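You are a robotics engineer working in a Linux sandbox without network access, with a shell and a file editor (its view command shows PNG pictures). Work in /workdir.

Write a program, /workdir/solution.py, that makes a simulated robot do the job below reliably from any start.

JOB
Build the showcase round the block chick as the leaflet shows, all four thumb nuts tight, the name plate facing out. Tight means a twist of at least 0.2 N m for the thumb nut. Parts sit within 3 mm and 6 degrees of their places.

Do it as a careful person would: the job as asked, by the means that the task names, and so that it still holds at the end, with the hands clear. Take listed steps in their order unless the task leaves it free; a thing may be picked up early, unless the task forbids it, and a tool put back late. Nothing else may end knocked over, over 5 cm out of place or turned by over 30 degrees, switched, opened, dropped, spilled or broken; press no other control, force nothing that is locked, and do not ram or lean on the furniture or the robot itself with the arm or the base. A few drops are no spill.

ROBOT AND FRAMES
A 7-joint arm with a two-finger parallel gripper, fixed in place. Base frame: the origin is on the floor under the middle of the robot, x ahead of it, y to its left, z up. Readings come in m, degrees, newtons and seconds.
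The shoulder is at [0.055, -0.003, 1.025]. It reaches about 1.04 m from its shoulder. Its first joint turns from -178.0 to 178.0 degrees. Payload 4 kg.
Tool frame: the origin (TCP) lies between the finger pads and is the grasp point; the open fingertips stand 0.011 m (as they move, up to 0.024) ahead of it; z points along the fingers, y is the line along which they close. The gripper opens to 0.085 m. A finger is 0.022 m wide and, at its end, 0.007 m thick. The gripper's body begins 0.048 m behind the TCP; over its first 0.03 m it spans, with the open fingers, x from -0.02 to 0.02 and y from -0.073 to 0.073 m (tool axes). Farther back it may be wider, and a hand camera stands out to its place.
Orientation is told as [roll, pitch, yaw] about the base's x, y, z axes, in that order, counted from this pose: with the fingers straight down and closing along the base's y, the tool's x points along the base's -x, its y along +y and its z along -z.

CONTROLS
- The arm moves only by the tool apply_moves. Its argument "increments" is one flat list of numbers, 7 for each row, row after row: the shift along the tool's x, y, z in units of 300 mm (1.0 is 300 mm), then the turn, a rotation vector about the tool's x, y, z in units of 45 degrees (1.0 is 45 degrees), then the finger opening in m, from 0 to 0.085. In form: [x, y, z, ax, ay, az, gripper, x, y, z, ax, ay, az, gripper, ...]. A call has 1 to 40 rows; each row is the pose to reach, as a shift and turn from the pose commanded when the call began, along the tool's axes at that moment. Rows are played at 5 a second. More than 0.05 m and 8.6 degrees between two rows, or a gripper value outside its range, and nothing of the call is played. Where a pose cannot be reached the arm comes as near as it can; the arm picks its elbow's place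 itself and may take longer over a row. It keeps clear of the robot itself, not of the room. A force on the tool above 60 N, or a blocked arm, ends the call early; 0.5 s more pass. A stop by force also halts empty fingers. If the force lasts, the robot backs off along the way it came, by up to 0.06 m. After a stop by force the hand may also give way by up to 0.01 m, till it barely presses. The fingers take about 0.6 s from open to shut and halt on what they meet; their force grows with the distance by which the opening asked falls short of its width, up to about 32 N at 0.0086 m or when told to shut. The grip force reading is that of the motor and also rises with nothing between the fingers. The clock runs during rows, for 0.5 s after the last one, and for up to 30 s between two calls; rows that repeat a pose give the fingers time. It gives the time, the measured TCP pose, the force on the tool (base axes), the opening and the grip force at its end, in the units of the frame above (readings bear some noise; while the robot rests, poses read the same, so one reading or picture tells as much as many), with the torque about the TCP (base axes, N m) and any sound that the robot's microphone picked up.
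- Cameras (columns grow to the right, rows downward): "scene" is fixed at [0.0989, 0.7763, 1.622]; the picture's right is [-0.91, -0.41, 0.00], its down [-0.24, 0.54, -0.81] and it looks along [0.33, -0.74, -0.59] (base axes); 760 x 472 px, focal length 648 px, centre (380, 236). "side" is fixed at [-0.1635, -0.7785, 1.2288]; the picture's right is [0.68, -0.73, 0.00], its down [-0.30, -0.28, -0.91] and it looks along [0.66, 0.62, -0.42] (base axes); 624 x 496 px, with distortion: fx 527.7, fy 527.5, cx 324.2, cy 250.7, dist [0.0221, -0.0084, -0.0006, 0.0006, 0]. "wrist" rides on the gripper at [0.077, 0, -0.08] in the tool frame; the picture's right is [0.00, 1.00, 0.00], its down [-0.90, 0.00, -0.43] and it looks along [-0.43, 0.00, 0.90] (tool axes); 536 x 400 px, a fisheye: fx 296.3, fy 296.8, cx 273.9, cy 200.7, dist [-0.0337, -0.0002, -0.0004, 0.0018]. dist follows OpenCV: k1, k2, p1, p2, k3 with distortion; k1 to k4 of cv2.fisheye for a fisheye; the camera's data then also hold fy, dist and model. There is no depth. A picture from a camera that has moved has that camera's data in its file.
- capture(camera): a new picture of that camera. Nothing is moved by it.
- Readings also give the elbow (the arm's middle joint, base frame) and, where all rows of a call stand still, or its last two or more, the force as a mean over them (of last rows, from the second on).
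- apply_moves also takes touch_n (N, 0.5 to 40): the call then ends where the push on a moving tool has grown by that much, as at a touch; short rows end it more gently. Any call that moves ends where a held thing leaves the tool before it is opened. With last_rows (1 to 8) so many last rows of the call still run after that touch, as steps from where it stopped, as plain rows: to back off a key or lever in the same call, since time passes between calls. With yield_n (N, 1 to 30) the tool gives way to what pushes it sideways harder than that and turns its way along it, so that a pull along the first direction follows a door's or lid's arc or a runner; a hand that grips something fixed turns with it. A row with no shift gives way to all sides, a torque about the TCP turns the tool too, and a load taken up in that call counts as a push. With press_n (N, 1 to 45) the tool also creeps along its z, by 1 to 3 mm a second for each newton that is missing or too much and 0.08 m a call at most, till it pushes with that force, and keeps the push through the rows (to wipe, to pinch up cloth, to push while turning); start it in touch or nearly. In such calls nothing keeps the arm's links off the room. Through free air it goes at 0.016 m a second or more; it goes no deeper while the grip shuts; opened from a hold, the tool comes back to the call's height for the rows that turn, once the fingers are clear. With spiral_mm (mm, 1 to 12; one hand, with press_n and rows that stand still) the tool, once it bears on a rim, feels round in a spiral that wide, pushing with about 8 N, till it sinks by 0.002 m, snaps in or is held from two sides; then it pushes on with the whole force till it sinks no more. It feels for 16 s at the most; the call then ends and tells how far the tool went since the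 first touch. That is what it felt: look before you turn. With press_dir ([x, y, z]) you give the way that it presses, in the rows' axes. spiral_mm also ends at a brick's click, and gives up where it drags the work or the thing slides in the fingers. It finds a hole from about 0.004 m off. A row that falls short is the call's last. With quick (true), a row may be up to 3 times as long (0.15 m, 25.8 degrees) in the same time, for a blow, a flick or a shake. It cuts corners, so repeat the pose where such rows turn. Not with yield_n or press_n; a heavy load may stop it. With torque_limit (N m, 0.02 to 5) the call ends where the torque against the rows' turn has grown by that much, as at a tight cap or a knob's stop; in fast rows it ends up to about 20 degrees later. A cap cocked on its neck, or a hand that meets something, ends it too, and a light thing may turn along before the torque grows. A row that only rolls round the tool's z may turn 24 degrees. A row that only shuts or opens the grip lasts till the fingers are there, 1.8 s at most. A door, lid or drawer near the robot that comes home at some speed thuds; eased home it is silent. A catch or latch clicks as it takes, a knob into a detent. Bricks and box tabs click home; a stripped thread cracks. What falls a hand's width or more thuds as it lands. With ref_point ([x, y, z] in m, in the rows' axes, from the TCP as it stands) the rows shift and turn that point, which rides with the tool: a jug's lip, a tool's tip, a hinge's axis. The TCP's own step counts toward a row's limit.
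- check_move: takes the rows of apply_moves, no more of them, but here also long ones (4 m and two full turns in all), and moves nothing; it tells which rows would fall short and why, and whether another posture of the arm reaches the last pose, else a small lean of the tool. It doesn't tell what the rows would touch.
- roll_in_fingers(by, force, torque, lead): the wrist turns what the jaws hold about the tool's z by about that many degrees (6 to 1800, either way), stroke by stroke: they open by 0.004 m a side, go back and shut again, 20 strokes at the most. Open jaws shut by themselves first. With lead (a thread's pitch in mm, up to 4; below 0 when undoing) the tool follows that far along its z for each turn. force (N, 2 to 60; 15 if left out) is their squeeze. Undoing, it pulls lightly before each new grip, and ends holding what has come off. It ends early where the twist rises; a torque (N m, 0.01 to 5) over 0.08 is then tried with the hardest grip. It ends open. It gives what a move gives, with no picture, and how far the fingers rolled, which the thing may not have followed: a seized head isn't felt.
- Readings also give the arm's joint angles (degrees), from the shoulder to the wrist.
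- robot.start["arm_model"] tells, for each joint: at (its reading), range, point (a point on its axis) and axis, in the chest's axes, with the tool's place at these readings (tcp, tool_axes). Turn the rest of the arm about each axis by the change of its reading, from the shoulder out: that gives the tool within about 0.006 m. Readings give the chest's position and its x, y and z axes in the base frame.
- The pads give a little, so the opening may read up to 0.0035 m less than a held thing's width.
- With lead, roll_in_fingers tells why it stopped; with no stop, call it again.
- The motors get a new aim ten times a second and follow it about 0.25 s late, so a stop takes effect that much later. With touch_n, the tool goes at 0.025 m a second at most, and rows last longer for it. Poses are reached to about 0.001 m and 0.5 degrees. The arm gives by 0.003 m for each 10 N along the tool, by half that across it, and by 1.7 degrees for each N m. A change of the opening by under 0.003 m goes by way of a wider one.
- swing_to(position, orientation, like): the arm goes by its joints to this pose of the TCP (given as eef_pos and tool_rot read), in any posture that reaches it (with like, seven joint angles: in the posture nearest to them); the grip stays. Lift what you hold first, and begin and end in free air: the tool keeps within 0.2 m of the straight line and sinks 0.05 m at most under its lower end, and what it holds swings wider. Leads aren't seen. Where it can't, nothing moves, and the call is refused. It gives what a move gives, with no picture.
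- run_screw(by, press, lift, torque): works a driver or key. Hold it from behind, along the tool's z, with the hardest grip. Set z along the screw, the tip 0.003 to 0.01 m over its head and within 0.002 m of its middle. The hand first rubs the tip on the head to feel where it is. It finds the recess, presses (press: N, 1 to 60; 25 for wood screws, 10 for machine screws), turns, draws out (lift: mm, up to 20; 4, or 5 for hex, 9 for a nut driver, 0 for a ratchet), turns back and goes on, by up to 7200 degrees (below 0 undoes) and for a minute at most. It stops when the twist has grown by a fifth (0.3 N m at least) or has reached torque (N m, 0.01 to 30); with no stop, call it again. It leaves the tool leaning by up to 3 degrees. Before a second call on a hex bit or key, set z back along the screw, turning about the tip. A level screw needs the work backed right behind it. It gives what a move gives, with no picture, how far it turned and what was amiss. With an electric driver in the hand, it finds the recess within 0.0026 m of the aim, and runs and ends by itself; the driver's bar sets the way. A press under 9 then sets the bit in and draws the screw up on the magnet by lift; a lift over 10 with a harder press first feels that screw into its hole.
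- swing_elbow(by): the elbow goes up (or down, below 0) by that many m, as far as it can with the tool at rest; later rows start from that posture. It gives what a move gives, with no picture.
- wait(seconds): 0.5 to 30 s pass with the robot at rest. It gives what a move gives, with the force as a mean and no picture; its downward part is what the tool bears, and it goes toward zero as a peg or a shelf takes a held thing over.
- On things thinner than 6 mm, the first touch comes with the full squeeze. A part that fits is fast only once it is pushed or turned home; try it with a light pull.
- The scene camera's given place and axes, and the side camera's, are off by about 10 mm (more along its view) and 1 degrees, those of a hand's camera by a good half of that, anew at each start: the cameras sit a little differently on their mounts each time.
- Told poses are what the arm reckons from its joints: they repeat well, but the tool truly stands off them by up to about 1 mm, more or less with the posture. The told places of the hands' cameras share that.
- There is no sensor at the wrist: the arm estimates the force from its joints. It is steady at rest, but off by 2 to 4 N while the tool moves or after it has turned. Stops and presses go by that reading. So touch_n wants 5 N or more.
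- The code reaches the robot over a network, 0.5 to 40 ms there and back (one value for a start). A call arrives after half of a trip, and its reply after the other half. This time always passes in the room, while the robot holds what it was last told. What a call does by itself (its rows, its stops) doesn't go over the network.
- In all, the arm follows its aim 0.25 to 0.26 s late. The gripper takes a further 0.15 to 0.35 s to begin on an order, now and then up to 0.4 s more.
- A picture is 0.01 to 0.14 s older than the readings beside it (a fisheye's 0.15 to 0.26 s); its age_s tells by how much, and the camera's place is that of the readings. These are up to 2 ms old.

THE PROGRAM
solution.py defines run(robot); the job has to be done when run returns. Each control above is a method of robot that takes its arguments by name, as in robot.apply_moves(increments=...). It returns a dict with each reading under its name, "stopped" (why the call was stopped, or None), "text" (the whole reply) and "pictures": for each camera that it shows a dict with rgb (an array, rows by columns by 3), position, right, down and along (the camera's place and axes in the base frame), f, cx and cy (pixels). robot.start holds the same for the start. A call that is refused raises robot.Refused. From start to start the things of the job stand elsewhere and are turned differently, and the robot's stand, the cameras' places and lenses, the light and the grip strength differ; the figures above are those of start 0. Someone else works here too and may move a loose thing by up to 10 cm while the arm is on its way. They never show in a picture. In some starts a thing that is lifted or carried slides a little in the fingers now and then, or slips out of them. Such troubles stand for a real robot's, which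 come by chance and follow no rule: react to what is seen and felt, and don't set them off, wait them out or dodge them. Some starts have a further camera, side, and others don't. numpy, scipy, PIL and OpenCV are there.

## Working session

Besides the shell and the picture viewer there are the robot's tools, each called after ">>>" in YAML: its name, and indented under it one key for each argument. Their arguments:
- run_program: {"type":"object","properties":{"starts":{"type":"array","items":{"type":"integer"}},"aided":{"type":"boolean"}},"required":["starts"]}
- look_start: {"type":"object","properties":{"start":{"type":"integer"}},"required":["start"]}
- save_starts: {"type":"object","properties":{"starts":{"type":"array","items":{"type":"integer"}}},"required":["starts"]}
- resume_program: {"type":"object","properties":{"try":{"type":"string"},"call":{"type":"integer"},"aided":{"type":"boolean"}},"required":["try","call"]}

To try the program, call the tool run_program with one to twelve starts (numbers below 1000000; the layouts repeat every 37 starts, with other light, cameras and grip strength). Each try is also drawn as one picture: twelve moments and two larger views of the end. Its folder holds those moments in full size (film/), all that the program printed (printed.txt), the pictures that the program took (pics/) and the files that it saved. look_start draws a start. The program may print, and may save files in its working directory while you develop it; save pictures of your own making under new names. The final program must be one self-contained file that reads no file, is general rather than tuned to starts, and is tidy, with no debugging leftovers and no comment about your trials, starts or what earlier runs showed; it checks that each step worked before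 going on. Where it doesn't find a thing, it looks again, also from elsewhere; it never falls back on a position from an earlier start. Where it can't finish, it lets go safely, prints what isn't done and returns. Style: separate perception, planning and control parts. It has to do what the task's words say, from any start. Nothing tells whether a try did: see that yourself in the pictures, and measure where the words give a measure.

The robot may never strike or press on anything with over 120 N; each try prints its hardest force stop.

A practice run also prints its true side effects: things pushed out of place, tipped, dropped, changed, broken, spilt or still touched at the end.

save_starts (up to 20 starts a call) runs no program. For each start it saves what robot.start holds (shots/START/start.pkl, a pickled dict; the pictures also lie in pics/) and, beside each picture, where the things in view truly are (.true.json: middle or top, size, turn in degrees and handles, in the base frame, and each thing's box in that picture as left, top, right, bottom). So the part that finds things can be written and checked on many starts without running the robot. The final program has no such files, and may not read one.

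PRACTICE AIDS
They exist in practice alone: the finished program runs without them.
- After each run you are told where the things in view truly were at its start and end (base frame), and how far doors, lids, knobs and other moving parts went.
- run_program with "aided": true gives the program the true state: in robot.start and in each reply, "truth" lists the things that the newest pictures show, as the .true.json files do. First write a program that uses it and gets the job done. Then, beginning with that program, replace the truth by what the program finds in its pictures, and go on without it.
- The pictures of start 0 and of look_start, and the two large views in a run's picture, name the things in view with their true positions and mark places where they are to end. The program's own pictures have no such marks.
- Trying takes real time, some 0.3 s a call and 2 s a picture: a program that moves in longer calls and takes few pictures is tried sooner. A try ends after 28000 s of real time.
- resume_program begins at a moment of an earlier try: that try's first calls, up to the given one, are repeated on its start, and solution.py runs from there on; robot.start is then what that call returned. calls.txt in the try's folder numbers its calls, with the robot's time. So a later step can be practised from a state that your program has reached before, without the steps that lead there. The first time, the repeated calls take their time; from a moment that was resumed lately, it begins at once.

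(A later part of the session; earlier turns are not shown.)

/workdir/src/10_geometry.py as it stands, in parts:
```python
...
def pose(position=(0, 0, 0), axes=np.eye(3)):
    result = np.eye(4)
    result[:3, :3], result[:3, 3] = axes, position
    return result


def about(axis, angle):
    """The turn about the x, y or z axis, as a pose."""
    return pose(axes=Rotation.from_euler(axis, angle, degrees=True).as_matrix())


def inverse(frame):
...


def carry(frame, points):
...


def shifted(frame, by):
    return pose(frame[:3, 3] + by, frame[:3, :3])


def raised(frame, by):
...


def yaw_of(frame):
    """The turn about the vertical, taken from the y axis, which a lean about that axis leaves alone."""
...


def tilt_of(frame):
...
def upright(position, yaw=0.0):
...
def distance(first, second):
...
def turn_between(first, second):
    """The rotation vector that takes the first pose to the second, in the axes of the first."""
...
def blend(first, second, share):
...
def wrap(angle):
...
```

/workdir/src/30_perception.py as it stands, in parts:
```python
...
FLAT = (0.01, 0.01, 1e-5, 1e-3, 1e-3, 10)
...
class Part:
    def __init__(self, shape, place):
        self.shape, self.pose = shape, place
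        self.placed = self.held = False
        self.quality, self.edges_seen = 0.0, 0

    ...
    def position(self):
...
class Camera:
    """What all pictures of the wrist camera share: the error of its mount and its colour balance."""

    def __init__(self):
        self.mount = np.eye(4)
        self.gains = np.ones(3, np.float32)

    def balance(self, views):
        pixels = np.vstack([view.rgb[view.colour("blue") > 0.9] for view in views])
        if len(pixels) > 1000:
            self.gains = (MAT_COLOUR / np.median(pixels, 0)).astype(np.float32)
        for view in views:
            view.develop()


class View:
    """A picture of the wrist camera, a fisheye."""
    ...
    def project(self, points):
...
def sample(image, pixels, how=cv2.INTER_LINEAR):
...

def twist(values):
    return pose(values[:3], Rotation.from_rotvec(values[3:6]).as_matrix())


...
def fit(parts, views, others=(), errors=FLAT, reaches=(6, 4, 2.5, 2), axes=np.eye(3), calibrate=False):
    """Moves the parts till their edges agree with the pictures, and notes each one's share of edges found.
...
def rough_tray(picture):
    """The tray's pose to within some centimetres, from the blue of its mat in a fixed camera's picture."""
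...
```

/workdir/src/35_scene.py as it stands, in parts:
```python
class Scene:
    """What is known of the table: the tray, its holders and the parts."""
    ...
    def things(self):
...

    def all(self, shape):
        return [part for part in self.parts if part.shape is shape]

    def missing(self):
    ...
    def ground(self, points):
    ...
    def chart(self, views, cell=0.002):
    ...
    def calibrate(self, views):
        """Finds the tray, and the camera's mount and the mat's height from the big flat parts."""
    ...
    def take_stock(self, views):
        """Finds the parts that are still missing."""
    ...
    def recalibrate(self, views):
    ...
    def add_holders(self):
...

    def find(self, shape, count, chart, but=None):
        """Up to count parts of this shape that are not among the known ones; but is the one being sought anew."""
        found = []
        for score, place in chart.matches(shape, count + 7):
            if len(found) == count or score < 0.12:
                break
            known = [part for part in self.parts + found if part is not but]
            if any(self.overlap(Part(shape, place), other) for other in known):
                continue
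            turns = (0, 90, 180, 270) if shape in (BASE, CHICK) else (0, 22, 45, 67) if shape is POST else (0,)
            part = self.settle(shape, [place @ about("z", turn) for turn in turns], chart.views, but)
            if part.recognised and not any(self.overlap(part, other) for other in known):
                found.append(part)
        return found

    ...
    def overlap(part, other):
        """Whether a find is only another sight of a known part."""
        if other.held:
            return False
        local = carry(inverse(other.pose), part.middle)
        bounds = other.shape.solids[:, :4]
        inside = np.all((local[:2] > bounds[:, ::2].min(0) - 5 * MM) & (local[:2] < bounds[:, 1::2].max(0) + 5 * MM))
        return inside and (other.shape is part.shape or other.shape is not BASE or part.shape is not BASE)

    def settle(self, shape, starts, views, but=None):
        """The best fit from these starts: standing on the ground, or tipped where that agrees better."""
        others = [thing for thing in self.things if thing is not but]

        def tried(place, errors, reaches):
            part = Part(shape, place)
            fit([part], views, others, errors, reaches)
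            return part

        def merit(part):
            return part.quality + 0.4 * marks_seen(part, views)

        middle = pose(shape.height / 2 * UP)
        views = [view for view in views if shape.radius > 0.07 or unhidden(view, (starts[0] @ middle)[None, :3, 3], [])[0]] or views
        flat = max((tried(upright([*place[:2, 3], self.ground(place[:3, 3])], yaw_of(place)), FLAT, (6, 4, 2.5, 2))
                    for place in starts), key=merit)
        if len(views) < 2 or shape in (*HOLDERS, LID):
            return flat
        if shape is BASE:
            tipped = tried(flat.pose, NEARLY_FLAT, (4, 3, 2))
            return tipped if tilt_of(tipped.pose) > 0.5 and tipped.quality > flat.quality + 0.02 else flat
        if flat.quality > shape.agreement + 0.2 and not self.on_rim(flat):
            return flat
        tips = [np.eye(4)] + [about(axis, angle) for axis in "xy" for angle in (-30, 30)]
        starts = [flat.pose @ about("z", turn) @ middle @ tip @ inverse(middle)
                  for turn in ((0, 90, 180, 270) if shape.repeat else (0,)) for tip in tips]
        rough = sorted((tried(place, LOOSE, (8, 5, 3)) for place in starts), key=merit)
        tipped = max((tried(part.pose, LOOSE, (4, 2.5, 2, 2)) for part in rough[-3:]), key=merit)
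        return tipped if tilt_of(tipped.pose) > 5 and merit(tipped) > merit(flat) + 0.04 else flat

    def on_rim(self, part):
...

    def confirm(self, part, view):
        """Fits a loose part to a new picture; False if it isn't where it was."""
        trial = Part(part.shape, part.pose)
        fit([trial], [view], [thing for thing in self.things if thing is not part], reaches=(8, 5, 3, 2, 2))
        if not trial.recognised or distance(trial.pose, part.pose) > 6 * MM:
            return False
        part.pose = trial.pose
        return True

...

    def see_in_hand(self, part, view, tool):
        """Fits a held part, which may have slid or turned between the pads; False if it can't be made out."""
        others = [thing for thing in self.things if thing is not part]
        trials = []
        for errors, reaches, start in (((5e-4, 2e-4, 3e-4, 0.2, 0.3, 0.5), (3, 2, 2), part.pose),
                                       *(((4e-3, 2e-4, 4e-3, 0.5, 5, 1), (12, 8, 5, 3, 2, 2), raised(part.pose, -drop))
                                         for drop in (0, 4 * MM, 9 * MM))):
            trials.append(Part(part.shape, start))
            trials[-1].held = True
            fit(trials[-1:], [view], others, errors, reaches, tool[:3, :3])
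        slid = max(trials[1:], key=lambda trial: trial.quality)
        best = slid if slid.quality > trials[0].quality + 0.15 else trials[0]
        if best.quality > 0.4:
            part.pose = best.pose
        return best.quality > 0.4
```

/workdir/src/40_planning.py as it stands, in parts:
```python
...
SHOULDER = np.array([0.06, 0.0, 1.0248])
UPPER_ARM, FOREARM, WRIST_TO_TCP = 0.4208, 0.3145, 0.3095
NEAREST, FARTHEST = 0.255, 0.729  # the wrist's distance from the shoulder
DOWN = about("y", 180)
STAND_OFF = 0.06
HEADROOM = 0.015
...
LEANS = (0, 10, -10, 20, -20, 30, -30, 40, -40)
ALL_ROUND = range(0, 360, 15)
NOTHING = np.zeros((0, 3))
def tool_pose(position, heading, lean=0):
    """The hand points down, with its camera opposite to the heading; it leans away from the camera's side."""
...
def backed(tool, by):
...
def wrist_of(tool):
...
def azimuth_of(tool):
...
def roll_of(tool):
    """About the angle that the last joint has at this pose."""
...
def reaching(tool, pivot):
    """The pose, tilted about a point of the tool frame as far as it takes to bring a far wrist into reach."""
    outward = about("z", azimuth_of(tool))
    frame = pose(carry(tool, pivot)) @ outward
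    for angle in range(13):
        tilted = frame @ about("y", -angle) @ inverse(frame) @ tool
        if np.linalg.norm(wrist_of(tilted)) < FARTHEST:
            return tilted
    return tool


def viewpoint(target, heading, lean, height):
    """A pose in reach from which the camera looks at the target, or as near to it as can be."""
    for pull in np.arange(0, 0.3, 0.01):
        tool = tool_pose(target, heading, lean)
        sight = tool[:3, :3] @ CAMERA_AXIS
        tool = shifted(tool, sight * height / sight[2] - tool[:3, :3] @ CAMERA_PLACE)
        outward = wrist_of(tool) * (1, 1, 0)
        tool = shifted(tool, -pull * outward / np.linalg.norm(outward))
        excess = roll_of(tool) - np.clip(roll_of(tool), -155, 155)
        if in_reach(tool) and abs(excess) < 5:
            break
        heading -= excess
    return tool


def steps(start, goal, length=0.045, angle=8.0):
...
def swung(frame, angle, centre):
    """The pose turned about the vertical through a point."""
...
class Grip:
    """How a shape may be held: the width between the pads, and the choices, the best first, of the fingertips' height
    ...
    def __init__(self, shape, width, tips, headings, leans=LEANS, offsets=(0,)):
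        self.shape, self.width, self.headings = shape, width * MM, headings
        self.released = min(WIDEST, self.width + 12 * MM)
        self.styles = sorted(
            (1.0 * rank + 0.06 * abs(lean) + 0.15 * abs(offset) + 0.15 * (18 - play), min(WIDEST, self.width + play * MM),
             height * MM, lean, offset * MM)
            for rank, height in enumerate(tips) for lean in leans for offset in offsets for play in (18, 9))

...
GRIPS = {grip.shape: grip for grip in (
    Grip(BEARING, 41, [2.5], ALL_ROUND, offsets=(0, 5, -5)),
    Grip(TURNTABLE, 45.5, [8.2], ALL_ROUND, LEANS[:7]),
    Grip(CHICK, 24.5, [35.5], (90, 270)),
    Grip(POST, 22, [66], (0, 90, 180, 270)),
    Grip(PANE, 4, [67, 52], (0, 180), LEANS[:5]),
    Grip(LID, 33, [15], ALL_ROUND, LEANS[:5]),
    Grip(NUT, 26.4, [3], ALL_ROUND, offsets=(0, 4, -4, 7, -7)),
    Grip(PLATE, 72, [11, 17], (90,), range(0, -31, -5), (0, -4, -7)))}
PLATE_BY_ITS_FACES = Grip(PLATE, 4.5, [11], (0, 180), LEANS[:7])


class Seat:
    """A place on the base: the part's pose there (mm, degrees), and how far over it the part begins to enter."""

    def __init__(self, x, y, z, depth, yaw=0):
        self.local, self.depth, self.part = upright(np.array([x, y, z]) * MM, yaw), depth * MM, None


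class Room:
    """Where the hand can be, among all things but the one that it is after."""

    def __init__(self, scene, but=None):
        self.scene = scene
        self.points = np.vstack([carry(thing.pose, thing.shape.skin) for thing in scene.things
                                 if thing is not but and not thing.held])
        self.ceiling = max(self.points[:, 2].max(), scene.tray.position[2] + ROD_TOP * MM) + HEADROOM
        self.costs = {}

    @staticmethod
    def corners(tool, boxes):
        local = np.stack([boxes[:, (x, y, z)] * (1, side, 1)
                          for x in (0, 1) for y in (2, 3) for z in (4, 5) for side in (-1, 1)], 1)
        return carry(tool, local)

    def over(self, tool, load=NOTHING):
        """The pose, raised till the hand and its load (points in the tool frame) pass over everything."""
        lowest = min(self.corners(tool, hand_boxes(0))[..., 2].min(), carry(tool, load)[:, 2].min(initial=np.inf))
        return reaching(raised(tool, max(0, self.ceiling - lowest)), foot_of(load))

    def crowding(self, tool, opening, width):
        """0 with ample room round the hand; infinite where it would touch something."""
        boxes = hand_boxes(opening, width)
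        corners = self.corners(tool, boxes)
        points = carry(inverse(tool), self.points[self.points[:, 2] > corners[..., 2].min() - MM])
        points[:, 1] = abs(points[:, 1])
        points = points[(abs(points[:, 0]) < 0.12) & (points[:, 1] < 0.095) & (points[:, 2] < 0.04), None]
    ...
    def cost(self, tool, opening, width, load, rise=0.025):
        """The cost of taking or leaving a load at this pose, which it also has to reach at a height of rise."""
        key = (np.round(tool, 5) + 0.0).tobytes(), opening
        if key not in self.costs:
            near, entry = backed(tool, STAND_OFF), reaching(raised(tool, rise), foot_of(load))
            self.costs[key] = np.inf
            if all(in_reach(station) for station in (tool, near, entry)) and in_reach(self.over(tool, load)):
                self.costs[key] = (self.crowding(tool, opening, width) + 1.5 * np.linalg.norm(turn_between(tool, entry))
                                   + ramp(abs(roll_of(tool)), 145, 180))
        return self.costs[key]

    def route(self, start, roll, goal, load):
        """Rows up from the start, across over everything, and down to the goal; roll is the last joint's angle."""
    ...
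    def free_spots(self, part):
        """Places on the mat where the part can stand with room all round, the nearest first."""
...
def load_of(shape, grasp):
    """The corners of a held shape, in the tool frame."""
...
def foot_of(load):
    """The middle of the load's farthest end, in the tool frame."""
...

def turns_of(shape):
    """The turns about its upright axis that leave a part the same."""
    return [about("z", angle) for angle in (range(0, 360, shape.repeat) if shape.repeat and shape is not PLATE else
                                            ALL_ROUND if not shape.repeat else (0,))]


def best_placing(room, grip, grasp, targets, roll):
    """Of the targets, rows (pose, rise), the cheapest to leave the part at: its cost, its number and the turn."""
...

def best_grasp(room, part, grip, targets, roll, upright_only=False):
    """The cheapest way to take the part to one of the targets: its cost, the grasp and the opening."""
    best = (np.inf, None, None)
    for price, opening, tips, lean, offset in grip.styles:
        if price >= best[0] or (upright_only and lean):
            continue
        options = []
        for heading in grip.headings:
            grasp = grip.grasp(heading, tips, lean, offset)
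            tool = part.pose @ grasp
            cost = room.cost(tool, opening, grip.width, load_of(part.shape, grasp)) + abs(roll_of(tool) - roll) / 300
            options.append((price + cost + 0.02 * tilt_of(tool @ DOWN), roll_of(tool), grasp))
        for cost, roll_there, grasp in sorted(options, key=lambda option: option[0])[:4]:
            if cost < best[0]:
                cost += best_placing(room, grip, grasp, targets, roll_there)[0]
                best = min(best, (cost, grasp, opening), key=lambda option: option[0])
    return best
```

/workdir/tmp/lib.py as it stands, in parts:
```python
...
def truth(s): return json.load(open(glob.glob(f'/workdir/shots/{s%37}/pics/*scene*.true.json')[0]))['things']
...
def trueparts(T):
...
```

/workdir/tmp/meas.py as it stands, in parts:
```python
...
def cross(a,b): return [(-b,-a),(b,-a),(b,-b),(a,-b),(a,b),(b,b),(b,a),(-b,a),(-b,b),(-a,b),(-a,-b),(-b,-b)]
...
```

```bash
cd /workdir; python3 - <<'E'
p='src/35_scene.py'; s=open(p).read()
s=s.replace('''    def all(self, shape):
        return [part for part in self.parts if part.shape is shape]
''','''    def without(self, part):
        return [thing for thing in self.things if thing is not part]

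    def all(self, shape):
        return [part for part in self.parts if part.shape is shape]

    def loose(self, shape):
        return [part for part in self.all(shape) if not part.placed]
''')
s=s.replace('''    def find(self, shape, count, chart, but=None):
        """Up to count parts of this shape that are not among the known ones; but is the one being sought anew."""''','''    def find(self, shape, count, chart):
        """Up to count parts of this shape that are not among the known ones."""''')
s=s.replace("known = [part for part in self.parts + found if part is not but]","known = self.parts + found").replace("chart.views, but)","chart.views)").replace("starts, views, but=None):","starts, views):")
s=s.replace('''        others = [thing for thing in self.things if thing is not but]

        def tried(place, errors, reaches):
            part = Part(shape, place)
            fit([part], views, others, errors, reaches)''','''        def tried(place, errors, reaches):
            part = Part(shape, place)
            fit([part], views, self.things, errors, reaches)''')
s=s.replace('''        if other.held:
            return False
''','''        if other.held or (other.placed and part.shape is BASE):
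            return False
''').replace("return inside and (other.shape is part.shape or other.shape is not BASE or part.shape is not BASE)","return inside")
a=s.index("    def confirm(self, part, view):"); b=s.index("    def see_in_hand")
s=s[:a]+'''    def sight(self, part, view, errors=FLAT, reaches=(8, 5, 3, 2, 2)):
        """The part's pose as a new picture shows it; None if it isn't about where it was."""
        trial = Part(part.shape, part.pose)
        fit([trial], [view], self.without(part), errors, reaches)
        return trial.pose if trial.recognised and distance(trial.pose, part.pose) < 8 * MM else None

    def confirm(self, part, view):
        """Follows the part in a new picture, and the whole build with a part of it; False if it isn't seen there."""
        place = self.sight(part, view)
        if place is None:
            return False
        if part.placed or part.shape is BASE:
            self.move_build(place @ inverse(part.pose))
        else:
            part.pose = place
        return True

    def move_build(self, change):
        for part in self.parts:
            if part.placed or part.shape is BASE:
                part.pose = change @ part.pose

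    def locate(self, seat, view):
        """The seat's pose, corrected by what the picture shows of the things that guide the part in."""
        expected, seen = [], []
        for shape, place in seat.guides:
            guide = Part(shape, self.base.pose @ pose(np.array(place) * MM))
            others = [thing for thing in self.things if thing.held or distance(thing.pose, guide.pose) > 3 * MM]
            start = guide.position
            fit([guide], [view], others, (1e-3, 1e-3, 1e-5, 1e-3, 1e-3, 1), (4, 3, 2, 2))
            if guide.recognised and np.linalg.norm(guide.position - start) < 2.5 * MM:
                expected.append(start)
                seen.append(guide.position)
        place = self.base.pose @ seat.local
        if not seen:
            return place
        expected_middle, seen_middle = np.mean(expected, 0), np.mean(seen, 0)
        before, after = expected - expected_middle, seen - seen_middle
        turn = np.degrees(np.sum(np.cross(before, after)[:, 2]) / (np.sum(before ** 2) + 1e-9))
        return upright(seen_middle, turn) @ shifted(place, -expected_middle)

'''+s[b:]
s=s.replace("        others = [thing for thing in self.things if thing is not part]\n        trials = []","        trials = []").replace("fit(trials[-1:], [view], others,","fit(trials[-1:], [view], self.without(part),")
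open(p,'w').write(s)

p='src/30_perception.py'; s=open(p).read()
s=s.replace("self.placed = self.held = False","self.placed = self.held = self.sought = False")
s=s.replace('''def twist(values):''','''def lettering(plate, view):
    """The share of dark print on the front of the name plate."""
    x, z = np.meshgrid(np.arange(-26, 26, 0.5), np.arange(9, 24, 0.5))
    face = carry(plate.pose, np.stack([x, 0 * x - 2.3, z], -1) * MM)
    brightness = sample(view.image, view.project(face))[..., :2].sum(2)
    return np.mean(brightness < 0.82 * np.percentile(brightness, 75, axis=0))


def twist(values):''')
open(p,'w').write(s)

p='src/40_planning.py'; s=open(p).read()
s=s.replace('''    outward = about("z", azimuth_of(tool))
    frame = pose(carry(tool, pivot)) @ outward
    for angle in range(13):
        tilted = frame @ about("y", -angle) @ inverse(frame) @ tool
        if np.linalg.norm(wrist_of(tilted)) < FARTHEST:
            return tilted
    return tool
''','''    tilted = tool
    for _ in range(6):
        excess = np.linalg.norm(wrist_of(tilted)) - FARTHEST
        if excess < 0:
            break
        frame = upright(carry(tool, pivot), azimuth_of(tilted))
        tilted = frame @ about("y", -min(2.5, np.degrees((excess + 0.3 * MM) / WRIST_TO_TCP))) @ inverse(frame) @ tilted
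    return tilted
''')
s=s.replace("Grip(BEARING, 41, [2.5]","Grip(BEARING, 41, [2.5, 8.2]").replace("Grip(NUT, 26.4, [3]","Grip(NUT, 26.4, [3, 8.2]").replace("Grip(LID, 33, [15], ALL_ROUND, LEANS[:5])","Grip(LID, 33, [15], SQUARE, (0, 10, 20))").replace("Grip(POST, 22, [66], (0, 90, 180, 270)),","Grip(POST, 22, [66], SQUARE),").replace("ALL_ROUND = range(0, 360, 15)","ALL_ROUND, SQUARE = range(0, 360, 15), range(0, 360, 90)")
s=s.replace("PLATE_BY_ITS_FACES = Grip(PLATE, 4.5, [11], (0, 180), LEANS[:7])\n","").replace("    Grip(BEARING,","    Grip(BASE, 8, [25], SQUARE, (0,)),\n    Grip(BEARING,")
s=s.replace("(1.0 * rank + 0.06","((1 if shape in (PANE, PLATE) else 8) * rank + 0.06").replace("+ 0.15 * (18 - play), min(WIDEST, self.width + play * MM),\n             height * MM,","+ 0.15 * (18 - play),\n             min(WIDEST, self.width + play * MM), height * MM,")
a=s.index("class Seat:"); b=s.index("    @staticmethod\n    def corners")
s=s[:a]+'''class Seat:
    """A part's place on the base (mm, degrees), how far over it the part begins to enter, and the things that guide it."""

    def __init__(self, place, depth, guides=(), yaw=0):
        self.local, self.depth, self.guides = upright(np.array(place) * MM, yaw), depth * MM, guides
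        self.filled = False


def leaflet():
    """The steps of the leaflet in their order: a shape and its seats."""
    tips = [(ROD_TIP, (x, y, ROD_TOP)) for x, y in ROD_PLACES]
    posts = [(POST, (x, y, 18)) for x, y in ROD_PLACES]
    sides = [((0, 68), 0), ((-68, 0), 90), ((0, -68), 0), ((68, 0), 90)]
    return [
        (BEARING, [Seat((0, 0, 21.5), 19.5)]),
        (TURNTABLE, [Seat((0, 0, 32), 9.5)]),
        (CHICK, [Seat((0, 0, 50), 8.5, [(TURNTABLE, (0, 0, 32))])]),
        (POST, [Seat((*place, 18), 116, [tip]) for place, tip in zip(ROD_PLACES, tips)]),
        (PANE, [Seat((*place, 22), 96, [posts[k], posts[(k + 1) % 4]], yaw) for k, (place, yaw) in enumerate(sides)]),
        (LID, [Seat((0, 0, 118), 16, tips)]),
        (NUT, [Seat((*place, 132), 2, [tip]) for place, tip in zip(ROD_PLACES, tips)]),
        (PLATE, [Seat((0, SLOT_Y, 18), 8)])]


class Room:
    """Where the hand can be among the given things."""

    def __init__(self, scene, things):
        self.scene = scene
        self.points = np.vstack([carry(thing.pose, thing.shape.skin) for thing in things if not thing.held])
        self.ceiling = max(self.points[:, 2].max(), scene.tray.position[2] + ROD_TOP * MM) + HEADROOM
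        self.costs = {}

'''+s[b:]
s=s.replace("near, entry = backed(tool, STAND_OFF), reaching(raised(tool, rise), foot_of(load))","near, entry = stand_off(tool), reaching(raised(tool, rise), foot_of(load))")
s=s.replace('''def viewpoint(''','''def stand_off(tool):
    return reaching(backed(tool, STAND_OFF), np.zeros(3))


def viewpoint(''')
s=s.replace("def best_grasp(room, part, grip, targets, roll, upright_only=False):","def best_grasp(room, part, place, targets, roll, plain=False):").replace('''"""The cheapest way to take the part to one of the targets: its cost, the grasp and the opening."""
    best = (np.inf, None, None)''','''"""The cheapest way to take the part from its place to one of the targets: its cost, the grasp and the opening."""
    grip, best = GRIPS[part.shape], (np.inf, None, None)''').replace("(upright_only and lean)","(plain and (lean or tips > grip.styles[0][2]))").replace("tool = part.pose @ grasp","tool = place @ grasp")
s=s.replace("def best_grasp(room, part, place,","def best_grasp(room, part,").replace("take the part from its place to","take the part to").replace("tool = place @ grasp\n            cost = room.cost(tool, opening","tool = footing(room.scene, part) @ grasp\n            cost = room.cost(tool, opening")
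s=s.replace('''def turns_of(''','''def footing(scene, part):
    """The pose by which a part is grasped: a flat round one is taken as lying on the ground, square to the tray."""
    if part.shape in (NUT, BEARING):
        return upright([*part.middle[:2], scene.ground(part.middle)], yaw_of(scene.tray.pose))
    return part.pose


def turns_of(''')
s=s.replace('''    return [about("z", angle) for angle in (range(0, 360, shape.repeat) if shape.repeat and shape is not PLATE else
                                            ALL_ROUND if not shape.repeat else (0,))]
''','''    return [about("z", angle) for angle in range(0, 360, 360 if shape is PLATE else shape.repeat or 15)]
''')
s+='''

def spot_targets(room, part):
    yaws = range(0, 360, 45) if part.shape.repeat else [0]
    return [(upright(spot, yaw_of(room.scene.tray.pose) + yaw), 0) for spot in room.free_spots(part) for yaw in yaws]


def finished_case(base):
    return [Part(BASE, base)] + [Part(shape, base @ seat.local) for shape, seats in leaflet()[3:7] for seat in seats]


def gap_to_base(base, thing):
    """How far a thing stays from the outline of the base at this pose."""
    points, outline = carry(inverse(base) @ thing.pose, thing.shape.skin)[:, :2], BASE.solids[0]
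    return np.min(np.max(np.maximum(outline[0:4:2] - points, points - outline[1:4:2]), 1))


def best_base_place(scene):
    """Where to slide the base, by 4 cm at most, so that all rods are in reach and the hand can get at the name plate.

    Gives the pose and the small parts that lie in the way.
    """
    base, plate, options = scene.base, scene.all(PLATE)[0], []
    gaps = {thing: min(gap_to_base(base.pose, thing) - MM, 14 * MM) for thing in scene.without(base)}
    for length, angle in [(0, 0)] + [(length, angle) for length in (18, 28, 38) for angle in ALL_ROUND]:
        place = shifted(base.pose, carry(about("z", yaw_of(scene.tray.pose) + angle), [length * MM, 0, 0]))
        in_the_way = [thing for thing, gap in gaps.items() if gap_to_base(place, thing) < gap]
        if all(thing.shape in (NUT, BEARING, CHICK) for thing in in_the_way):
            span = max(np.linalg.norm(wrist_of(tool_pose(carry(place, np.array([x, y, 165]) * MM), 0))) for x, y in ROD_PLACES)
            cost = 1.5 * len(in_the_way) + (0.5 + length / 60) * (length > 0) + (max(0, span - 0.69) / 0.016) ** 2
            options.append((cost, place, in_the_way))
    best = (np.inf, base.pose, [])
    for cost, place, in_the_way in sorted(options, key=lambda option: option[0]):
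        if cost + 2.5 < best[0]:
            room = Room(scene, [scene.tray, *scene.holders, *finished_case(place)])
            seat = leaflet()[-1][1][0]
            cost += min(50, best_grasp(room, plate, [(place @ seat.local, seat.depth)], 0)[0])
            best = min(best, (cost, place, in_the_way), key=lambda option: option[0])
    return best[1:]
'''
open(p,'w').write(s)
E
cat > src/50_control.py <<'E'


# ======================================================================== control

class Setback(Exception):
    """A step went wrong in a way that another try may mend."""


class Arm:
    """The robot's controls in terms of poses. It knows the part that it holds, and notices when that is gone."""

    def __init__(self, robot):
        self.robot, self.grip = robot, WIDEST
        self.part, self.in_hand, self.held_width = None, np.eye(4), 0
        self.take(robot.start)

    def take(self, reply, aim=None):
        self.reply, self.opening = reply, reply["opening"]
        self.tool = pose(reply["eef_pos"], Rotation.from_euler("xyz", reply["tool_rot"], degrees=True).as_matrix()) @ DOWN
        arrived = aim is not None and not reply["stopped"] and distance(aim, self.tool) < 2.5 * MM
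        self.command = blend(aim, self.tool, 0.5) if arrived else self.tool
        if self.part:
            self.part.pose = self.tool @ self.in_hand
            if self.opening < max(self.held_width - 3 * MM, self.held_width / 2):
                self.let_be()
                raise Setback("it slipped out of the fingers")

    @property
    def load(self):
        return load_of(self.part.shape, inverse(self.in_hand)) if self.part else NOTHING

    @property
    def roll(self):
        roll, joint = roll_of(self.tool), self.reply["joint angles"][6]
        return roll - 360 * np.sign(roll) if abs(roll) > 120 and roll * joint < 0 else roll

    def send(self, rows, aim, **options):
        """Plays rows of a shift, a turn and an opening; False if something stopped them."""
        increments = [float(value) for shift, turn, grip in rows for value in (*np.divide(shift, 0.3), *np.divide(turn, 45), grip)]
        self.take(self.robot.apply_moves(increments=increments, **options), aim)
        return not self.reply["stopped"]

    def play(self, poses, **options):
        """Goes through the poses; False if something stopped it."""
        while poses:
            turns = [turn_between(self.command, place) for place in poses[:40]]
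            count = next((k for k, turn in enumerate(turns) if k and np.linalg.norm(turn) > 170), len(turns))
            rows = [(carry(inverse(self.command), place[:3, 3]), turn, self.grip) for place, turn in zip(poses[:count], turns)]
            if not self.send(rows, poses[count - 1], **options):
                return False
            poses = poses[count:]
        return True

    def line(self, start, goal, length):
        foot = foot_of(self.load)
        return [reaching(place, foot) for place in steps(start, goal, length, 4)]

    def move(self, goal, length=0.02):
        """A short straight move through free air."""
        rows = self.line(self.command, goal, length)
        if not self.play(rows + rows[-1:]):
            raise Setback("the hand was stopped")

    def feel(self, goal, length, force):
        """A straight move that ends at a touch; False if it did."""
        return self.play(self.line(self.command, goal, length), touch_n=force)

    def travel(self, room, goal, grip=None):
        """Goes over everything to the goal, first drawing a held part gently up."""
        self.grip = self.grip if grip is None else grip
        start, rows = self.command, []
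        if self.part and room.over(start, self.load)[2, 3] > start[2, 3] + 0.03:
            rows = self.line(start, raised(start, 0.03), 0.01)
            start = rows[-1]
        if not self.play(rows + room.route(start, self.roll, goal, self.load) + [goal]):
            raise Setback("the hand was stopped on its way")
        if distance(self.tool, goal) > 5 * MM or np.linalg.norm(turn_between(self.tool, goal)) > 3:
            self.swing(room, goal)

    def swing(self, room, goal):
        """Reaches a goal that the arm's present posture fell short of."""
        self.move(room.over(self.tool, self.load))
        over = reaching(raised(room.over(goal, self.load), 0.05), foot_of(self.load))
        angles = Rotation.from_matrix((over @ DOWN)[:3, :3]).as_euler("xyz", degrees=True)
        self.take(self.robot.swing_to(position=over[:3, 3].tolist(), orientation=angles.tolist()))
        self.move(room.over(goal, self.load))
        self.move(goal)

    def set_grip(self, opening):
        self.grip = opening
        self.send([((0, 0, 0), (0, 0, 0), opening)], self.command)

    def spin(self, angle, sink=0.0, regrip=None, **options):
        """Rolls about the tool's own axis; with regrip, the fingers open that wide for it, and then shut again."""
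        count = int(np.ceil(abs(angle) / 23))
        rows = [((0, 0, sink), (0, 0, angle * k / count), regrip or self.grip) for k in range(count + 1)]
        if regrip:
            rows = [((0, 0, 0), (0, 0, 0), regrip), *rows, (*rows[-1][:2], self.grip)]
        return self.send(rows if sink or regrip else rows[1:], backed(self.command, -sink) @ about("z", angle), **options)

    def hold(self, part, in_hand):
        self.part, self.in_hand, self.held_width, part.held = part, in_hand, self.opening, True
        part.pose = self.tool @ in_hand

    def let_be(self):
        if self.part:
            self.part.held, self.part = False, None

    def release(self, opening):
        """Opens, and draws the fingers back."""
        self.let_be()
        self.set_grip(opening)
        self.move(backed(self.command, STAND_OFF))

    def look(self, camera):
        return View(self.robot.capture(camera="wrist")["pictures"]["wrist"], camera, self.opening)
E
cat > src/60_job.py <<'E'


# ======================================================================== the job

# Where the camera looks in the tray's frame (m), the hand's heading against the tray, and its lean.
SURVEY = [(-0.24, 0, 0, 15), (0.08, -0.03, 0, -15), (0.3, 0, -10, 10), (0.3, -0.04, -90, 15), (0.1, -0.04, -90, 15),
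          (-0.1, -0.04, -90, 10), (-0.3, -0.04, -90, 15), (-0.28, 0, -160, 5), (-0.04, 0, -180, -15), (0.2, 0, -180, 20)]
# Where a part that stands on the rim of its seat is tried next (mm).
PROBES = [(0, 0)] * 2 + [radius * np.array([np.cos(angle), np.sin(angle)]) for radius, count in ((1.2, 6), (2.3, 10))
                         for angle in np.arange(count) * 2 * np.pi / count]
THREAD_PITCH = 1.0 * MM
FREE_TURNS = 5.25
TIGHT = 0.3  # N m
TRIES = 7


class Unfinished(Exception):
    """The job can't go on."""


class Builder:
    def __init__(self, robot):
        self.robot, self.arm = robot, Arm(robot)
        self.scene = Scene(rough_tray(robot.start["pictures"]["scene"]))
        self.steps = leaflet()
        self.planned = []

    def room(self, but=None):
        return Room(self.scene, self.scene.without(but) + self.planned)

    def look(self):
        return self.arm.look(self.scene.camera)

    # ---------------------------------------------------------------- finding things

    def view_from(self, target, heading, lean, height):
        goal = viewpoint(target, heading, lean, height)
        room = self.room()
        self.arm.travel(room, room.over(goal, self.arm.load), None if self.arm.part else WIDEST)
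        return self.look()

    def tour(self, shift=0.0):
        tray = self.scene.tray.pose
        stations = [(carry(tray, (u + shift, v + shift, 0)), yaw_of(tray) + heading, lean, 0.31) for u, v, heading, lean in SURVEY]
        ends = [abs(roll_of(viewpoint(*stations[k])) - self.arm.roll) for k in (0, -1)]
        return [self.view_from(*station) for station in stations[::1 if ends[0] < ends[1] else -1]]

    def survey(self):
        scene = self.scene
        for shift in (0, 0.03, -0.03):
            views = self.tour(shift)
            if not scene.calibrated:
                scene.calibrate(views)
            if scene.calibrated:
                first_sight = not scene.parts
                scene.take_stock(views)
                if first_sight:
                    scene.recalibrate(views)
                if not scene.missing():
                    return scene.add_holders()
        raise Unfinished("not found: " + ", ".join(shape.name for shape in scene.missing()))

    def search(self, part):
        """Finds a part anew: round the place where it was last seen, then all over the tray."""
        scene = self.scene
        scene.parts.remove(part)
        target = np.array([*part.position[:2], scene.tray.position[2]])
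        heading, turn = yaw_of(self.arm.tool), -np.sign(self.arm.roll + 0.1)
        for take_views in (lambda: [self.view_from(target, heading + turn * angle, lean, 0.27)
                                    for angle, lean in ((0, 20), (45, -5), (90, 10))], self.tour, lambda: self.tour(0.03)):
            found = scene.find(part.shape, 1, scene.chart(take_views()))
            if found:
                scene.parts.append(part)
                if part.shape is BASE:
                    scene.move_build(found[0].pose @ inverse(part.pose))
                part.pose, part.sought = found[0].pose, True
                return
        raise Unfinished(f"the {part.shape.name} can't be found")

    # ---------------------------------------------------------------- taking and leaving a part

    def grasp(self, part, grasp, opening):
        """Brings the fingers round the part, where a last picture shows it, and shuts them on it."""
        arm, scene, width = self.arm, self.scene, GRIPS[part.shape].width
        arm.travel(self.room(), stand_off(footing(scene, part) @ grasp), opening)
        view = self.look()
        trusted, part.sought = part.sought, False
        if not scene.confirm(part, view) and not trusted:
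            raise Setback("it isn't where it was")
        if part.shape is PLATE and not trusted and lettering(part, view) < 0.04:
            raise Setback("no name shows on this side")
        goal = footing(scene, part) @ grasp
        arm.move(backed(goal, STAND_OFF - 0.015))
        for _ in range(2):
            if arm.feel(goal, 0.005, 8) or distance(arm.tool, goal) < 1.5 * MM:
                break
        else:
            arm.move(backed(arm.command, STAND_OFF))
            raise Setback("something is in the fingers' way")
        arm.set_grip(0.0)
        if not max(width - 4 * MM, width / 2) < arm.opening < width + 3 * MM:
            arm.release(opening)
            raise Setback("the fingers didn't shut on it")
        miss = inverse(arm.tool) @ goal
        arm.hold(part, pose(miss[:3, 3] * (1, 0, 1)) @ about("y", turn_between(arm.tool, goal)[1]) @ inverse(grasp))

    def placing(self, part, targets):
        """The number of the target that suits the held part best, and the turn with which to leave it there."""
        cost, number, turn = best_placing(self.room(part), GRIPS[part.shape], inverse(self.arm.in_hand), targets, self.arm.roll)
        if cost == np.inf:
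            raise Setback("it can't be put there as it is held")
        return number, turn

    def set_down(self, part):
        """Stands the held part on a free spot of the mat."""
        arm, targets = self.arm, spot_targets(self.room(part), part)
        number, turn = self.placing(part, targets)
        place = targets[number][0] @ turn
        arm.travel(self.room(part), raised(place, 0.02) @ inverse(arm.in_hand))
        for _ in range(3):
            if arm.feel(raised(place, -MM) @ inverse(arm.in_hand), 0.003, 6) or part.position[2] < place[2, 3] + 8 * MM:
                break
        arm.release(GRIPS[part.shape].released)
        part.pose = place

    def relocate(self, part):
        room = self.room(part)
        cost, grasp, opening = best_grasp(room, part, spot_targets(room, part), self.arm.roll)
        if grasp is None:
            raise Setback("there is no room to grasp it")
        self.grasp(part, grasp, opening)
        self.set_down(part)

    def aim(self, part, seat, turn):
        """Looks at the seat with the part held just behind it, and gives the seat's pose."""
        arm, scene, room = self.arm, self.scene, self.room(part)
        reference = scene.all(LID)[0] if part.shape is NUT else scene.base
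        for attempt in range(2):
            tool = raised(scene.base.pose @ seat.local @ turn, seat.depth + 0.04) @ inverse(arm.in_hand)
            arm.travel(room, room.over(shifted(tool, carry(about("z", yaw_of(tool)), (0.03, 0, 0))), arm.load))
            view = self.look()
            if scene.see_in_hand(part, view, arm.tool):
                arm.in_hand = inverse(arm.tool) @ part.pose
            if scene.confirm(reference, view) or attempt:
                return scene.locate(seat, view) @ turn
            self.search(scene.base)
            room = self.room(part)

    def lower(self, part, place, depth):
        """Lowers the held part toward its place till it is home or stands on something; gives its height over home."""
        arm, grasp = self.arm, inverse(self.arm.in_hand)

        def height():
            return carry(inverse(place), part.position)[2]

        def at(level):
            return place @ pose(level * UP) @ grasp

        for force in (6, 10, 10, 10):
            before = height()
            levels = [*np.arange(before - 2 * MM, max(depth - 5 * MM, -MM), -2 * MM)]
            levels += [*np.arange(min(before, depth) - 5 * MM, 5 * MM, -5 * MM)]
            levels += [level for level in (4 * MM, 2 * MM, 0, -2 * MM) if level < min([before, *levels]) - 0.5 * MM]
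            arm.play([reaching(at(level), foot_of(arm.load)) for level in levels or [-2 * MM]], touch_n=force)
            if height() < min(2 * MM, depth * 0.6) or (force > 6 and before - height() < MM):
                break
        return height()

    def insert(self, part, seat):
        """Puts the held part into its seat, feeling for the opening where it doesn't go in at once."""
        arm = self.arm
        turn = self.placing(part, [(self.scene.base.pose @ seat.local, seat.depth + 5 * MM)])[1]
        for number, probe in enumerate(PROBES):
            if number < 2:
                middle = self.aim(part, seat, turn)
            place = middle @ pose((*np.multiply(probe, MM), 0))
            entry = reaching(place @ pose((seat.depth + (8 if number < 2 else 3) * MM) * UP) @ inverse(arm.in_hand), foot_of(arm.load))
            if number < 2:
                arm.travel(self.room(part), entry)
            else:
                arm.move(raised(arm.command, entry[2, 3] - arm.command[2, 3]))
                arm.move(entry)
            if self.lower(part, place, seat.depth) < min(2 * MM, seat.depth * 0.6):
                return place
        raise Setback("it doesn't go in")

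    # ---------------------------------------------------------------- the nuts

    def screw(self, nut, place):
        """Turns the nut that stands on its rod down, stroke by stroke, and tightens it."""
        arm, grip = self.arm, GRIPS[NUT]
        start, first = arm.command, np.clip(arm.roll + 135, 120, 290)
        rows = [raised(swung(start, -angle, nut.position), -MM - THREAD_PITCH * angle / 360)
                for angle in np.linspace(0, first, int(first / 8) + 2)]
        free = arm.play(rows, torque_limit=TIGHT)
        arm.let_be()
        turned, wide = first, grip.width + 8 * MM
        arm.set_grip(wide)
        level = raised(place, -THREAD_PITCH * turned / 360) @ grip.grasp(0, 3.5 * MM, 0, 0)
        arm.move(swung(level, wrap(yaw_of(arm.tool) - yaw_of(level)), place[:3, 3]))
        arm.grip = grip.width - 4.5 * MM
        while free and turned < FREE_TURNS * 360 - 60:
            stroke = min(270, 30 * round((FREE_TURNS * 360 - turned) / 30))
            arm.spin(-stroke, THREAD_PITCH * stroke / 360, regrip=wide)
            if abs(arm.opening - grip.width) > 2.5 * MM:
                arm.release(wide + 10 * MM)
                raise Setback("the nut isn't on its rod")
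            free = arm.spin(stroke, torque_limit=TIGHT)
            turned += stroke
        arm.spin(-arm.roll + 0, 0, regrip=wide) if False else None
        for _ in range(4):
            arm.take(self.robot.roll_in_fingers(by=450, force=15, torque=TIGHT, lead=THREAD_PITCH / MM))
            if "twist" in (arm.reply["stopped"] or ""):
                return raised(place, -5.5 * MM)
        arm.release(wide)
        raise Unfinished("a nut doesn't get tight")

    # ---------------------------------------------------------------- the steps

    def persist(self, part, action):
        """Tries an action on a part till it works, looking for the part anew after each setback."""
        for _ in range(TRIES):
            try:
                return action()
            except (Setback, self.robot.Refused) as setback:
                print(f"{part.shape.name}: {setback}; trying again")
                if not self.arm.part:
                    self.search(part)
        raise Unfinished(f"the {part.shape.name} went wrong {TRIES} times")

    def make_room(self):
        """Slides the base to where all of the job is in reach, after moving small parts that would be in the way."""
        scene = self.scene
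        place, in_the_way = best_base_place(scene)
        case = finished_case(place)
        for nut in scene.all(NUT):
            room = Room(scene, [scene.tray, *scene.holders, *scene.all(PLATE), *case])
            if nut not in in_the_way and best_grasp(room, nut, spot_targets(room, nut), 0)[0] > 6:
                if best_grasp(self.room(nut), nut, spot_targets(self.room(nut), nut), 0)[0] < 5:
                    in_the_way.append(nut)
        self.planned = case[:1]
        for part in in_the_way:
            self.persist(part, lambda: self.relocate(part))
        self.planned = []
        if distance(place, scene.base.pose) > 5 * MM:
            self.persist(scene.base, self.slide_base)

    def slide_base(self):
        base, arm = self.scene.base, self.arm
        place, in_the_way = best_base_place(self.scene)
        shift = place[:3, 3] - base.position
        grip = GRIPS[BASE]
        room = self.room(base)
        grasp = min((grip.grasp(heading, *grip.styles[0][2:]) for heading in grip.headings),
                    key=lambda grasp: room.cost(base.pose @ grasp, 0.03, grip.width, NOTHING) + abs(roll_of(base.pose @ grasp) - arm.roll) / 300)
        if not in_the_way:
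            self.grasp(base, grasp, 0.03)
            arm.feel(shifted(arm.command, shift), 0.004, 20)
            arm.release(0.04)
            self.search(base)

    def mount(self, part, seat):
        """Takes a part to its seat and leaves it there."""
        arm, scene = self.arm, self.scene
        if not arm.part:
            for _ in range(3):
                target = [(scene.base.pose @ seat.local, seat.depth + 5 * MM)]
                cost, grasp, opening = best_grasp(self.room(part), part, target, arm.roll, plain=part.shape is NUT)
                steady = tilt_of(part.pose) < 4 and not scene.on_rim(part)
                if part.shape not in (NUT, BEARING, CHICK) or (steady and cost < 6):
                    break
                self.relocate(part)
            if grasp is None:
                raise Setback("there is no room to grasp it")
            self.grasp(part, grasp, opening)
        place = self.insert(part, seat)
        if part.shape is NUT:
            place = self.screw(part, place)
        arm.release(GRIPS[part.shape].released)
        part.pose, part.placed, seat.filled = place, True, True
        self.check(part)

    def check(self, part):
        view = self.look()
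        self.scene.confirm(self.scene.all(LID)[0] if part.shape is NUT else self.scene.base, view)
        if self.scene.sight(part, view) is None:
            print(f"{part.shape.name}: not seen in its seat")

    def build(self):
        self.survey()
        self.make_room()
        for shape, seats in self.steps:
            for seat in sorted(seats, key=lambda seat: -np.linalg.norm(carry(self.scene.base.pose, seat.local[:3, 3]) - SHOULDER)):
                part = min(self.scene.loose(shape), key=lambda part: np.linalg.norm(part.position - SHOULDER))
                self.persist(part, lambda: self.mount(part, seat))

    def withdraw(self):
        """Leaves a part that is still held on the mat, and takes the hand clear of the work."""
        arm = self.arm
        if arm.part:
            self.set_down(arm.part)
        arm.move(reaching(raised(self.room().over(arm.command), 0.06), np.zeros(3)))


def run(robot):
    builder = Builder(robot)
    try:
        builder.build()
    except (Unfinished, Setback, robot.Refused) as trouble:
        open_seats = [shape.name for shape, seats in builder.steps for seat in seats if not seat.filled]
        print(f"Not finished: {trouble}. Not in place: {', '.join(open_seats)}.")
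    else:
        print("The showcase is built.")
    try:
        builder.withdraw()
    except (Setback, robot.Refused) as trouble:
        print(f"The hand couldn't withdraw: {trouble}.")
E
sed -i '/if False else None/d' src/60_job.py
cat > tmp/t10.py <<'E'
exec(open('tmp/lib.py').read())
def truescene(s):
    T=truth(s); P=np.array([t['centre'][:2] for t in T if 'pane' in t['name']]); r=rough_tray(start(s)['pictures']['scene']); yaw=round(yaw_of(r)/45)*45
    sc=Scene(upright([*P.mean(0),0.749],yaw)@pose([0.305,0,0])); sc.parts=trueparts(T)
    for p in sc.parts:
        if p.shape is not BASE: p.pose=upright([*p.position[:2],sc.ground(p.position)],yaw_of(p.pose) if p.shape.repeat else yaw)
        else: p.pose[2,3]=0.749
    sc.add_holders(); return sc
def lean_of(g): return round(np.degrees(np.arctan2(g[2,0],-g[2,2])))
def reloc(sc,p,extra=[]):
    room=Room(sc,sc.without(p)+extra); T2=spot_targets(room,p); c2,g2,o2=best_grasp(room,p,T2,0)
    if g2 is None: return 'RFAIL'
    _,n,turn=best_placing(room,GRIPS[p.shape],g2,T2,0); p.pose=T2[n][0]@turn; return f'R{c2:.1f}/{lean_of(g2)}>'
if __name__=='__main__':
  for s in [int(a) for a in sys.argv[1:]] or range(37):
    sc=truescene(s); roll=0; t0=time.process_time()
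    place,way=best_base_place(sc); out=f'{time.process_time()-t0:.0f}s {((place[:3,3]-sc.base.position)@sc.tray.pose[:3,:2]*1000).round()}'; case=finished_case(place)
    for nut in sc.all(NUT):
        room=Room(sc,[sc.tray,*sc.holders,*sc.all(PLATE),*case])
        if nut not in way and best_grasp(room,nut,spot_targets(room,nut),0)[0]>6: way.append(nut); out+='!'
    for p in way: out+=' early '+p.shape.name+reloc(sc,p,case[:1])
    sc.base.pose=place
    for sh,S in leaflet():
        S=sorted(S,key=lambda x:-np.linalg.norm((sc.base.pose@x.local)[:3,3]-SHOULDER))
        for p,x in zip(sorted(sc.all(sh),key=lambda p:np.linalg.norm(p.position[:2])),S):
            room=Room(sc,sc.without(p)); T=[(sc.base.pose@x.local,x.depth+0.005)]
            c,g,o=best_grasp(room,p,T,roll,sh is NUT); tag=''
            if (c>6 or sc.on_rim(p)) and sh in(NUT,CHICK,BEARING):
                tag=reloc(sc,p); c,g,o=best_grasp(room,p,T,roll,sh is NUT)
            if g is None: out+=f' {sh.name[-5:]}:{tag}FAIL'; n,turn=0,np.eye(4)
            else:
                cp,n,turn=best_placing(room,GRIPS[sh],g,T,roll_of(p.pose@g)); roll=roll_of(T[n][0]@turn@g)
                if c>2.5 or tag: out+=f' {sh.name[-5:]}:{tag}{c:.1f}({cp:.1f})/{lean_of(g)}'+('n' if o<GRIPS[sh].width+0.01 else '')
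            p.pose=T[n][0]@turn; p.placed=True
    print(s,round(time.process_time()-t0),out,flush=True)
E
OMP_NUM_THREADS=1 timeout 570 python3 tmp/t10.py $(seq 0 18) > tmp/a.txt 2>&1 & OMP_NUM_THREADS=1 timeout 570 python3 tmp/t10.py $(seq 19 36) > tmp/b.txt 2>&1; wait; cat tmp/a.txt tmp/b.txt
```

```text
0 1 0s [0. 0.] plate:3.3(0.3)/-25
1 2 1s [-19. -33.] plate:4.0(0.6)/-25
2 10 7s [ -0. -18.] nut:R1.2/0>0.1(0.3)/0 plate:3.6(0.6)/-25
3 42 10s [-28.  -0.] early nutRFAIL nut:R5.2/-30>0.1(0.4)/0 plate:5.4(1.8)/-25
4 9 8s [ -7. -27.] chick:R3.5/30>0.2(0.1)/0 plate:3.9(1.1)/-20
5 10 8s [0. 0.] plate:5.3(1.4)/-10
6 12 1s [-19. -33.] early bearingR15.0/40> plate:4.0(0.6)/-25
7 7 6s [-27.   7.] plate:4.1(0.9)/-25
8 35 8s [-20. -20.]! early nutR13.0/0> chick:R0.3/0>1.5(0.5)/0 plate:4.6(1.1)/-25
9 29 3s [-19. -33.] early bearingRFAIL aring:RFAILFAIL plate:4.2(0.8)/-25
10 11 8s [-28.   0.] plate:5.6(2.6)/-20
11 12 9s [-27.  -7.] nut:R1.2/0>0.2(0.1)/0 plate:5.4(1.8)/-25
12 20 2s [-19. -33.] early nutR15.6/10> plate:4.0(0.6)/-25
13 8 7s [-20. -20.] plate:6.3(2.4)/-5
14 13 2s [ -5. -17.] nut:R0.9/0>0.2(0.2)/0 nut:R2.0/-20>1.8(0.2)/0 plate:4.1(0.8)/-25
15 31 5s [-24. -14.] early nutRFAIL chick:R0.0/0>0.1(0.1)/0 nut:R3.8/-30>0.9(1.0)/0 plate:3.4(0.3)/-25
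16 16 7s [-24. -14.] nut:R1.8/0>0.1(0.0)/0 nut:R2.3/0>0.0(0.8)/0 plate:3.2(0.2)/-25
17 7 5s [ -0. -38.] plate:5.2(1.4)/-15
18 17 7s [-24.  14.] early nutR3.1/0> plate:3.4(0.5)/-25
19 19 8s [-14. -24.] nut:R2.0/-20>0.7(0.8)/0 plate:5.2(0.8)/-25
20 19 8s [-24. -14.]! early nutR8.2/0> plate:4.0(0.8)/-25
21 10 9s [-24. -14.] plate:4.0(0.8)/-25
22 7 5s [-24. -14.] nut:R1.6/10>0.3(0.8)/0 plate:3.0(0.1)/-25
23 9 8s [-24. -14.] plate:4.1(0.8)/-25
24 13 8s [-20. -20.] nut:R0.8/0>0.1(0.1)/0 plate:4.6(1.1)/-25
25 7 1s [-19. -33.] nut:R2.1/0>0.5(0.1)/0 plate:4.0(0.6)/-25
26 14 12s [0. 0.] plate:4.9(1.2)/-15
27 6 5s [-24. -14.] plate:3.4(0.3)/-25
28 12 10s [-28.  -0.] plate:5.5(2.0)/-25
29 12 8s [-24. -14.] chick:R0.2/0>0.1(0.1)/0 nut:3.1(0.2)/0 plate:3.7(0.6)/-25
30 6 2s [-28.   0.] nut:R1.9/-10>0.1(0.2)/0 nut:R1.1/0>0.1(0.2)/0 plate:3.1(0.1)/-25
31 5 2s [-19. -33.] plate:4.2(0.8)/-25
32 4 2s [0. 0.] chick:R0.2/0>0.3(0.3)/0 plate:3.8(0.4)/-25
33 17 2s [ 10. -37.] early chickR2.0/20> early nutR4.8/-20> nut:R2.1/-20>0.2(0.6)/0 plate:4.0(0.3)/-25
34 53 7s [-24.  14.] early nutRFAIL nut:R1.5/-10>0.2(0.2)/0 nut:RFAILFAIL plate:4.2(1.4)/-20
35 5 2s [  0. -28.] nut:3.3(0.2)/0 plate:4.2(1.1)/-20
36 36 8s [-28.   0.] early nutRFAIL nut:R8.5/-30>0.8(0.6)/0 plate:5.6(2.6)/-20
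```

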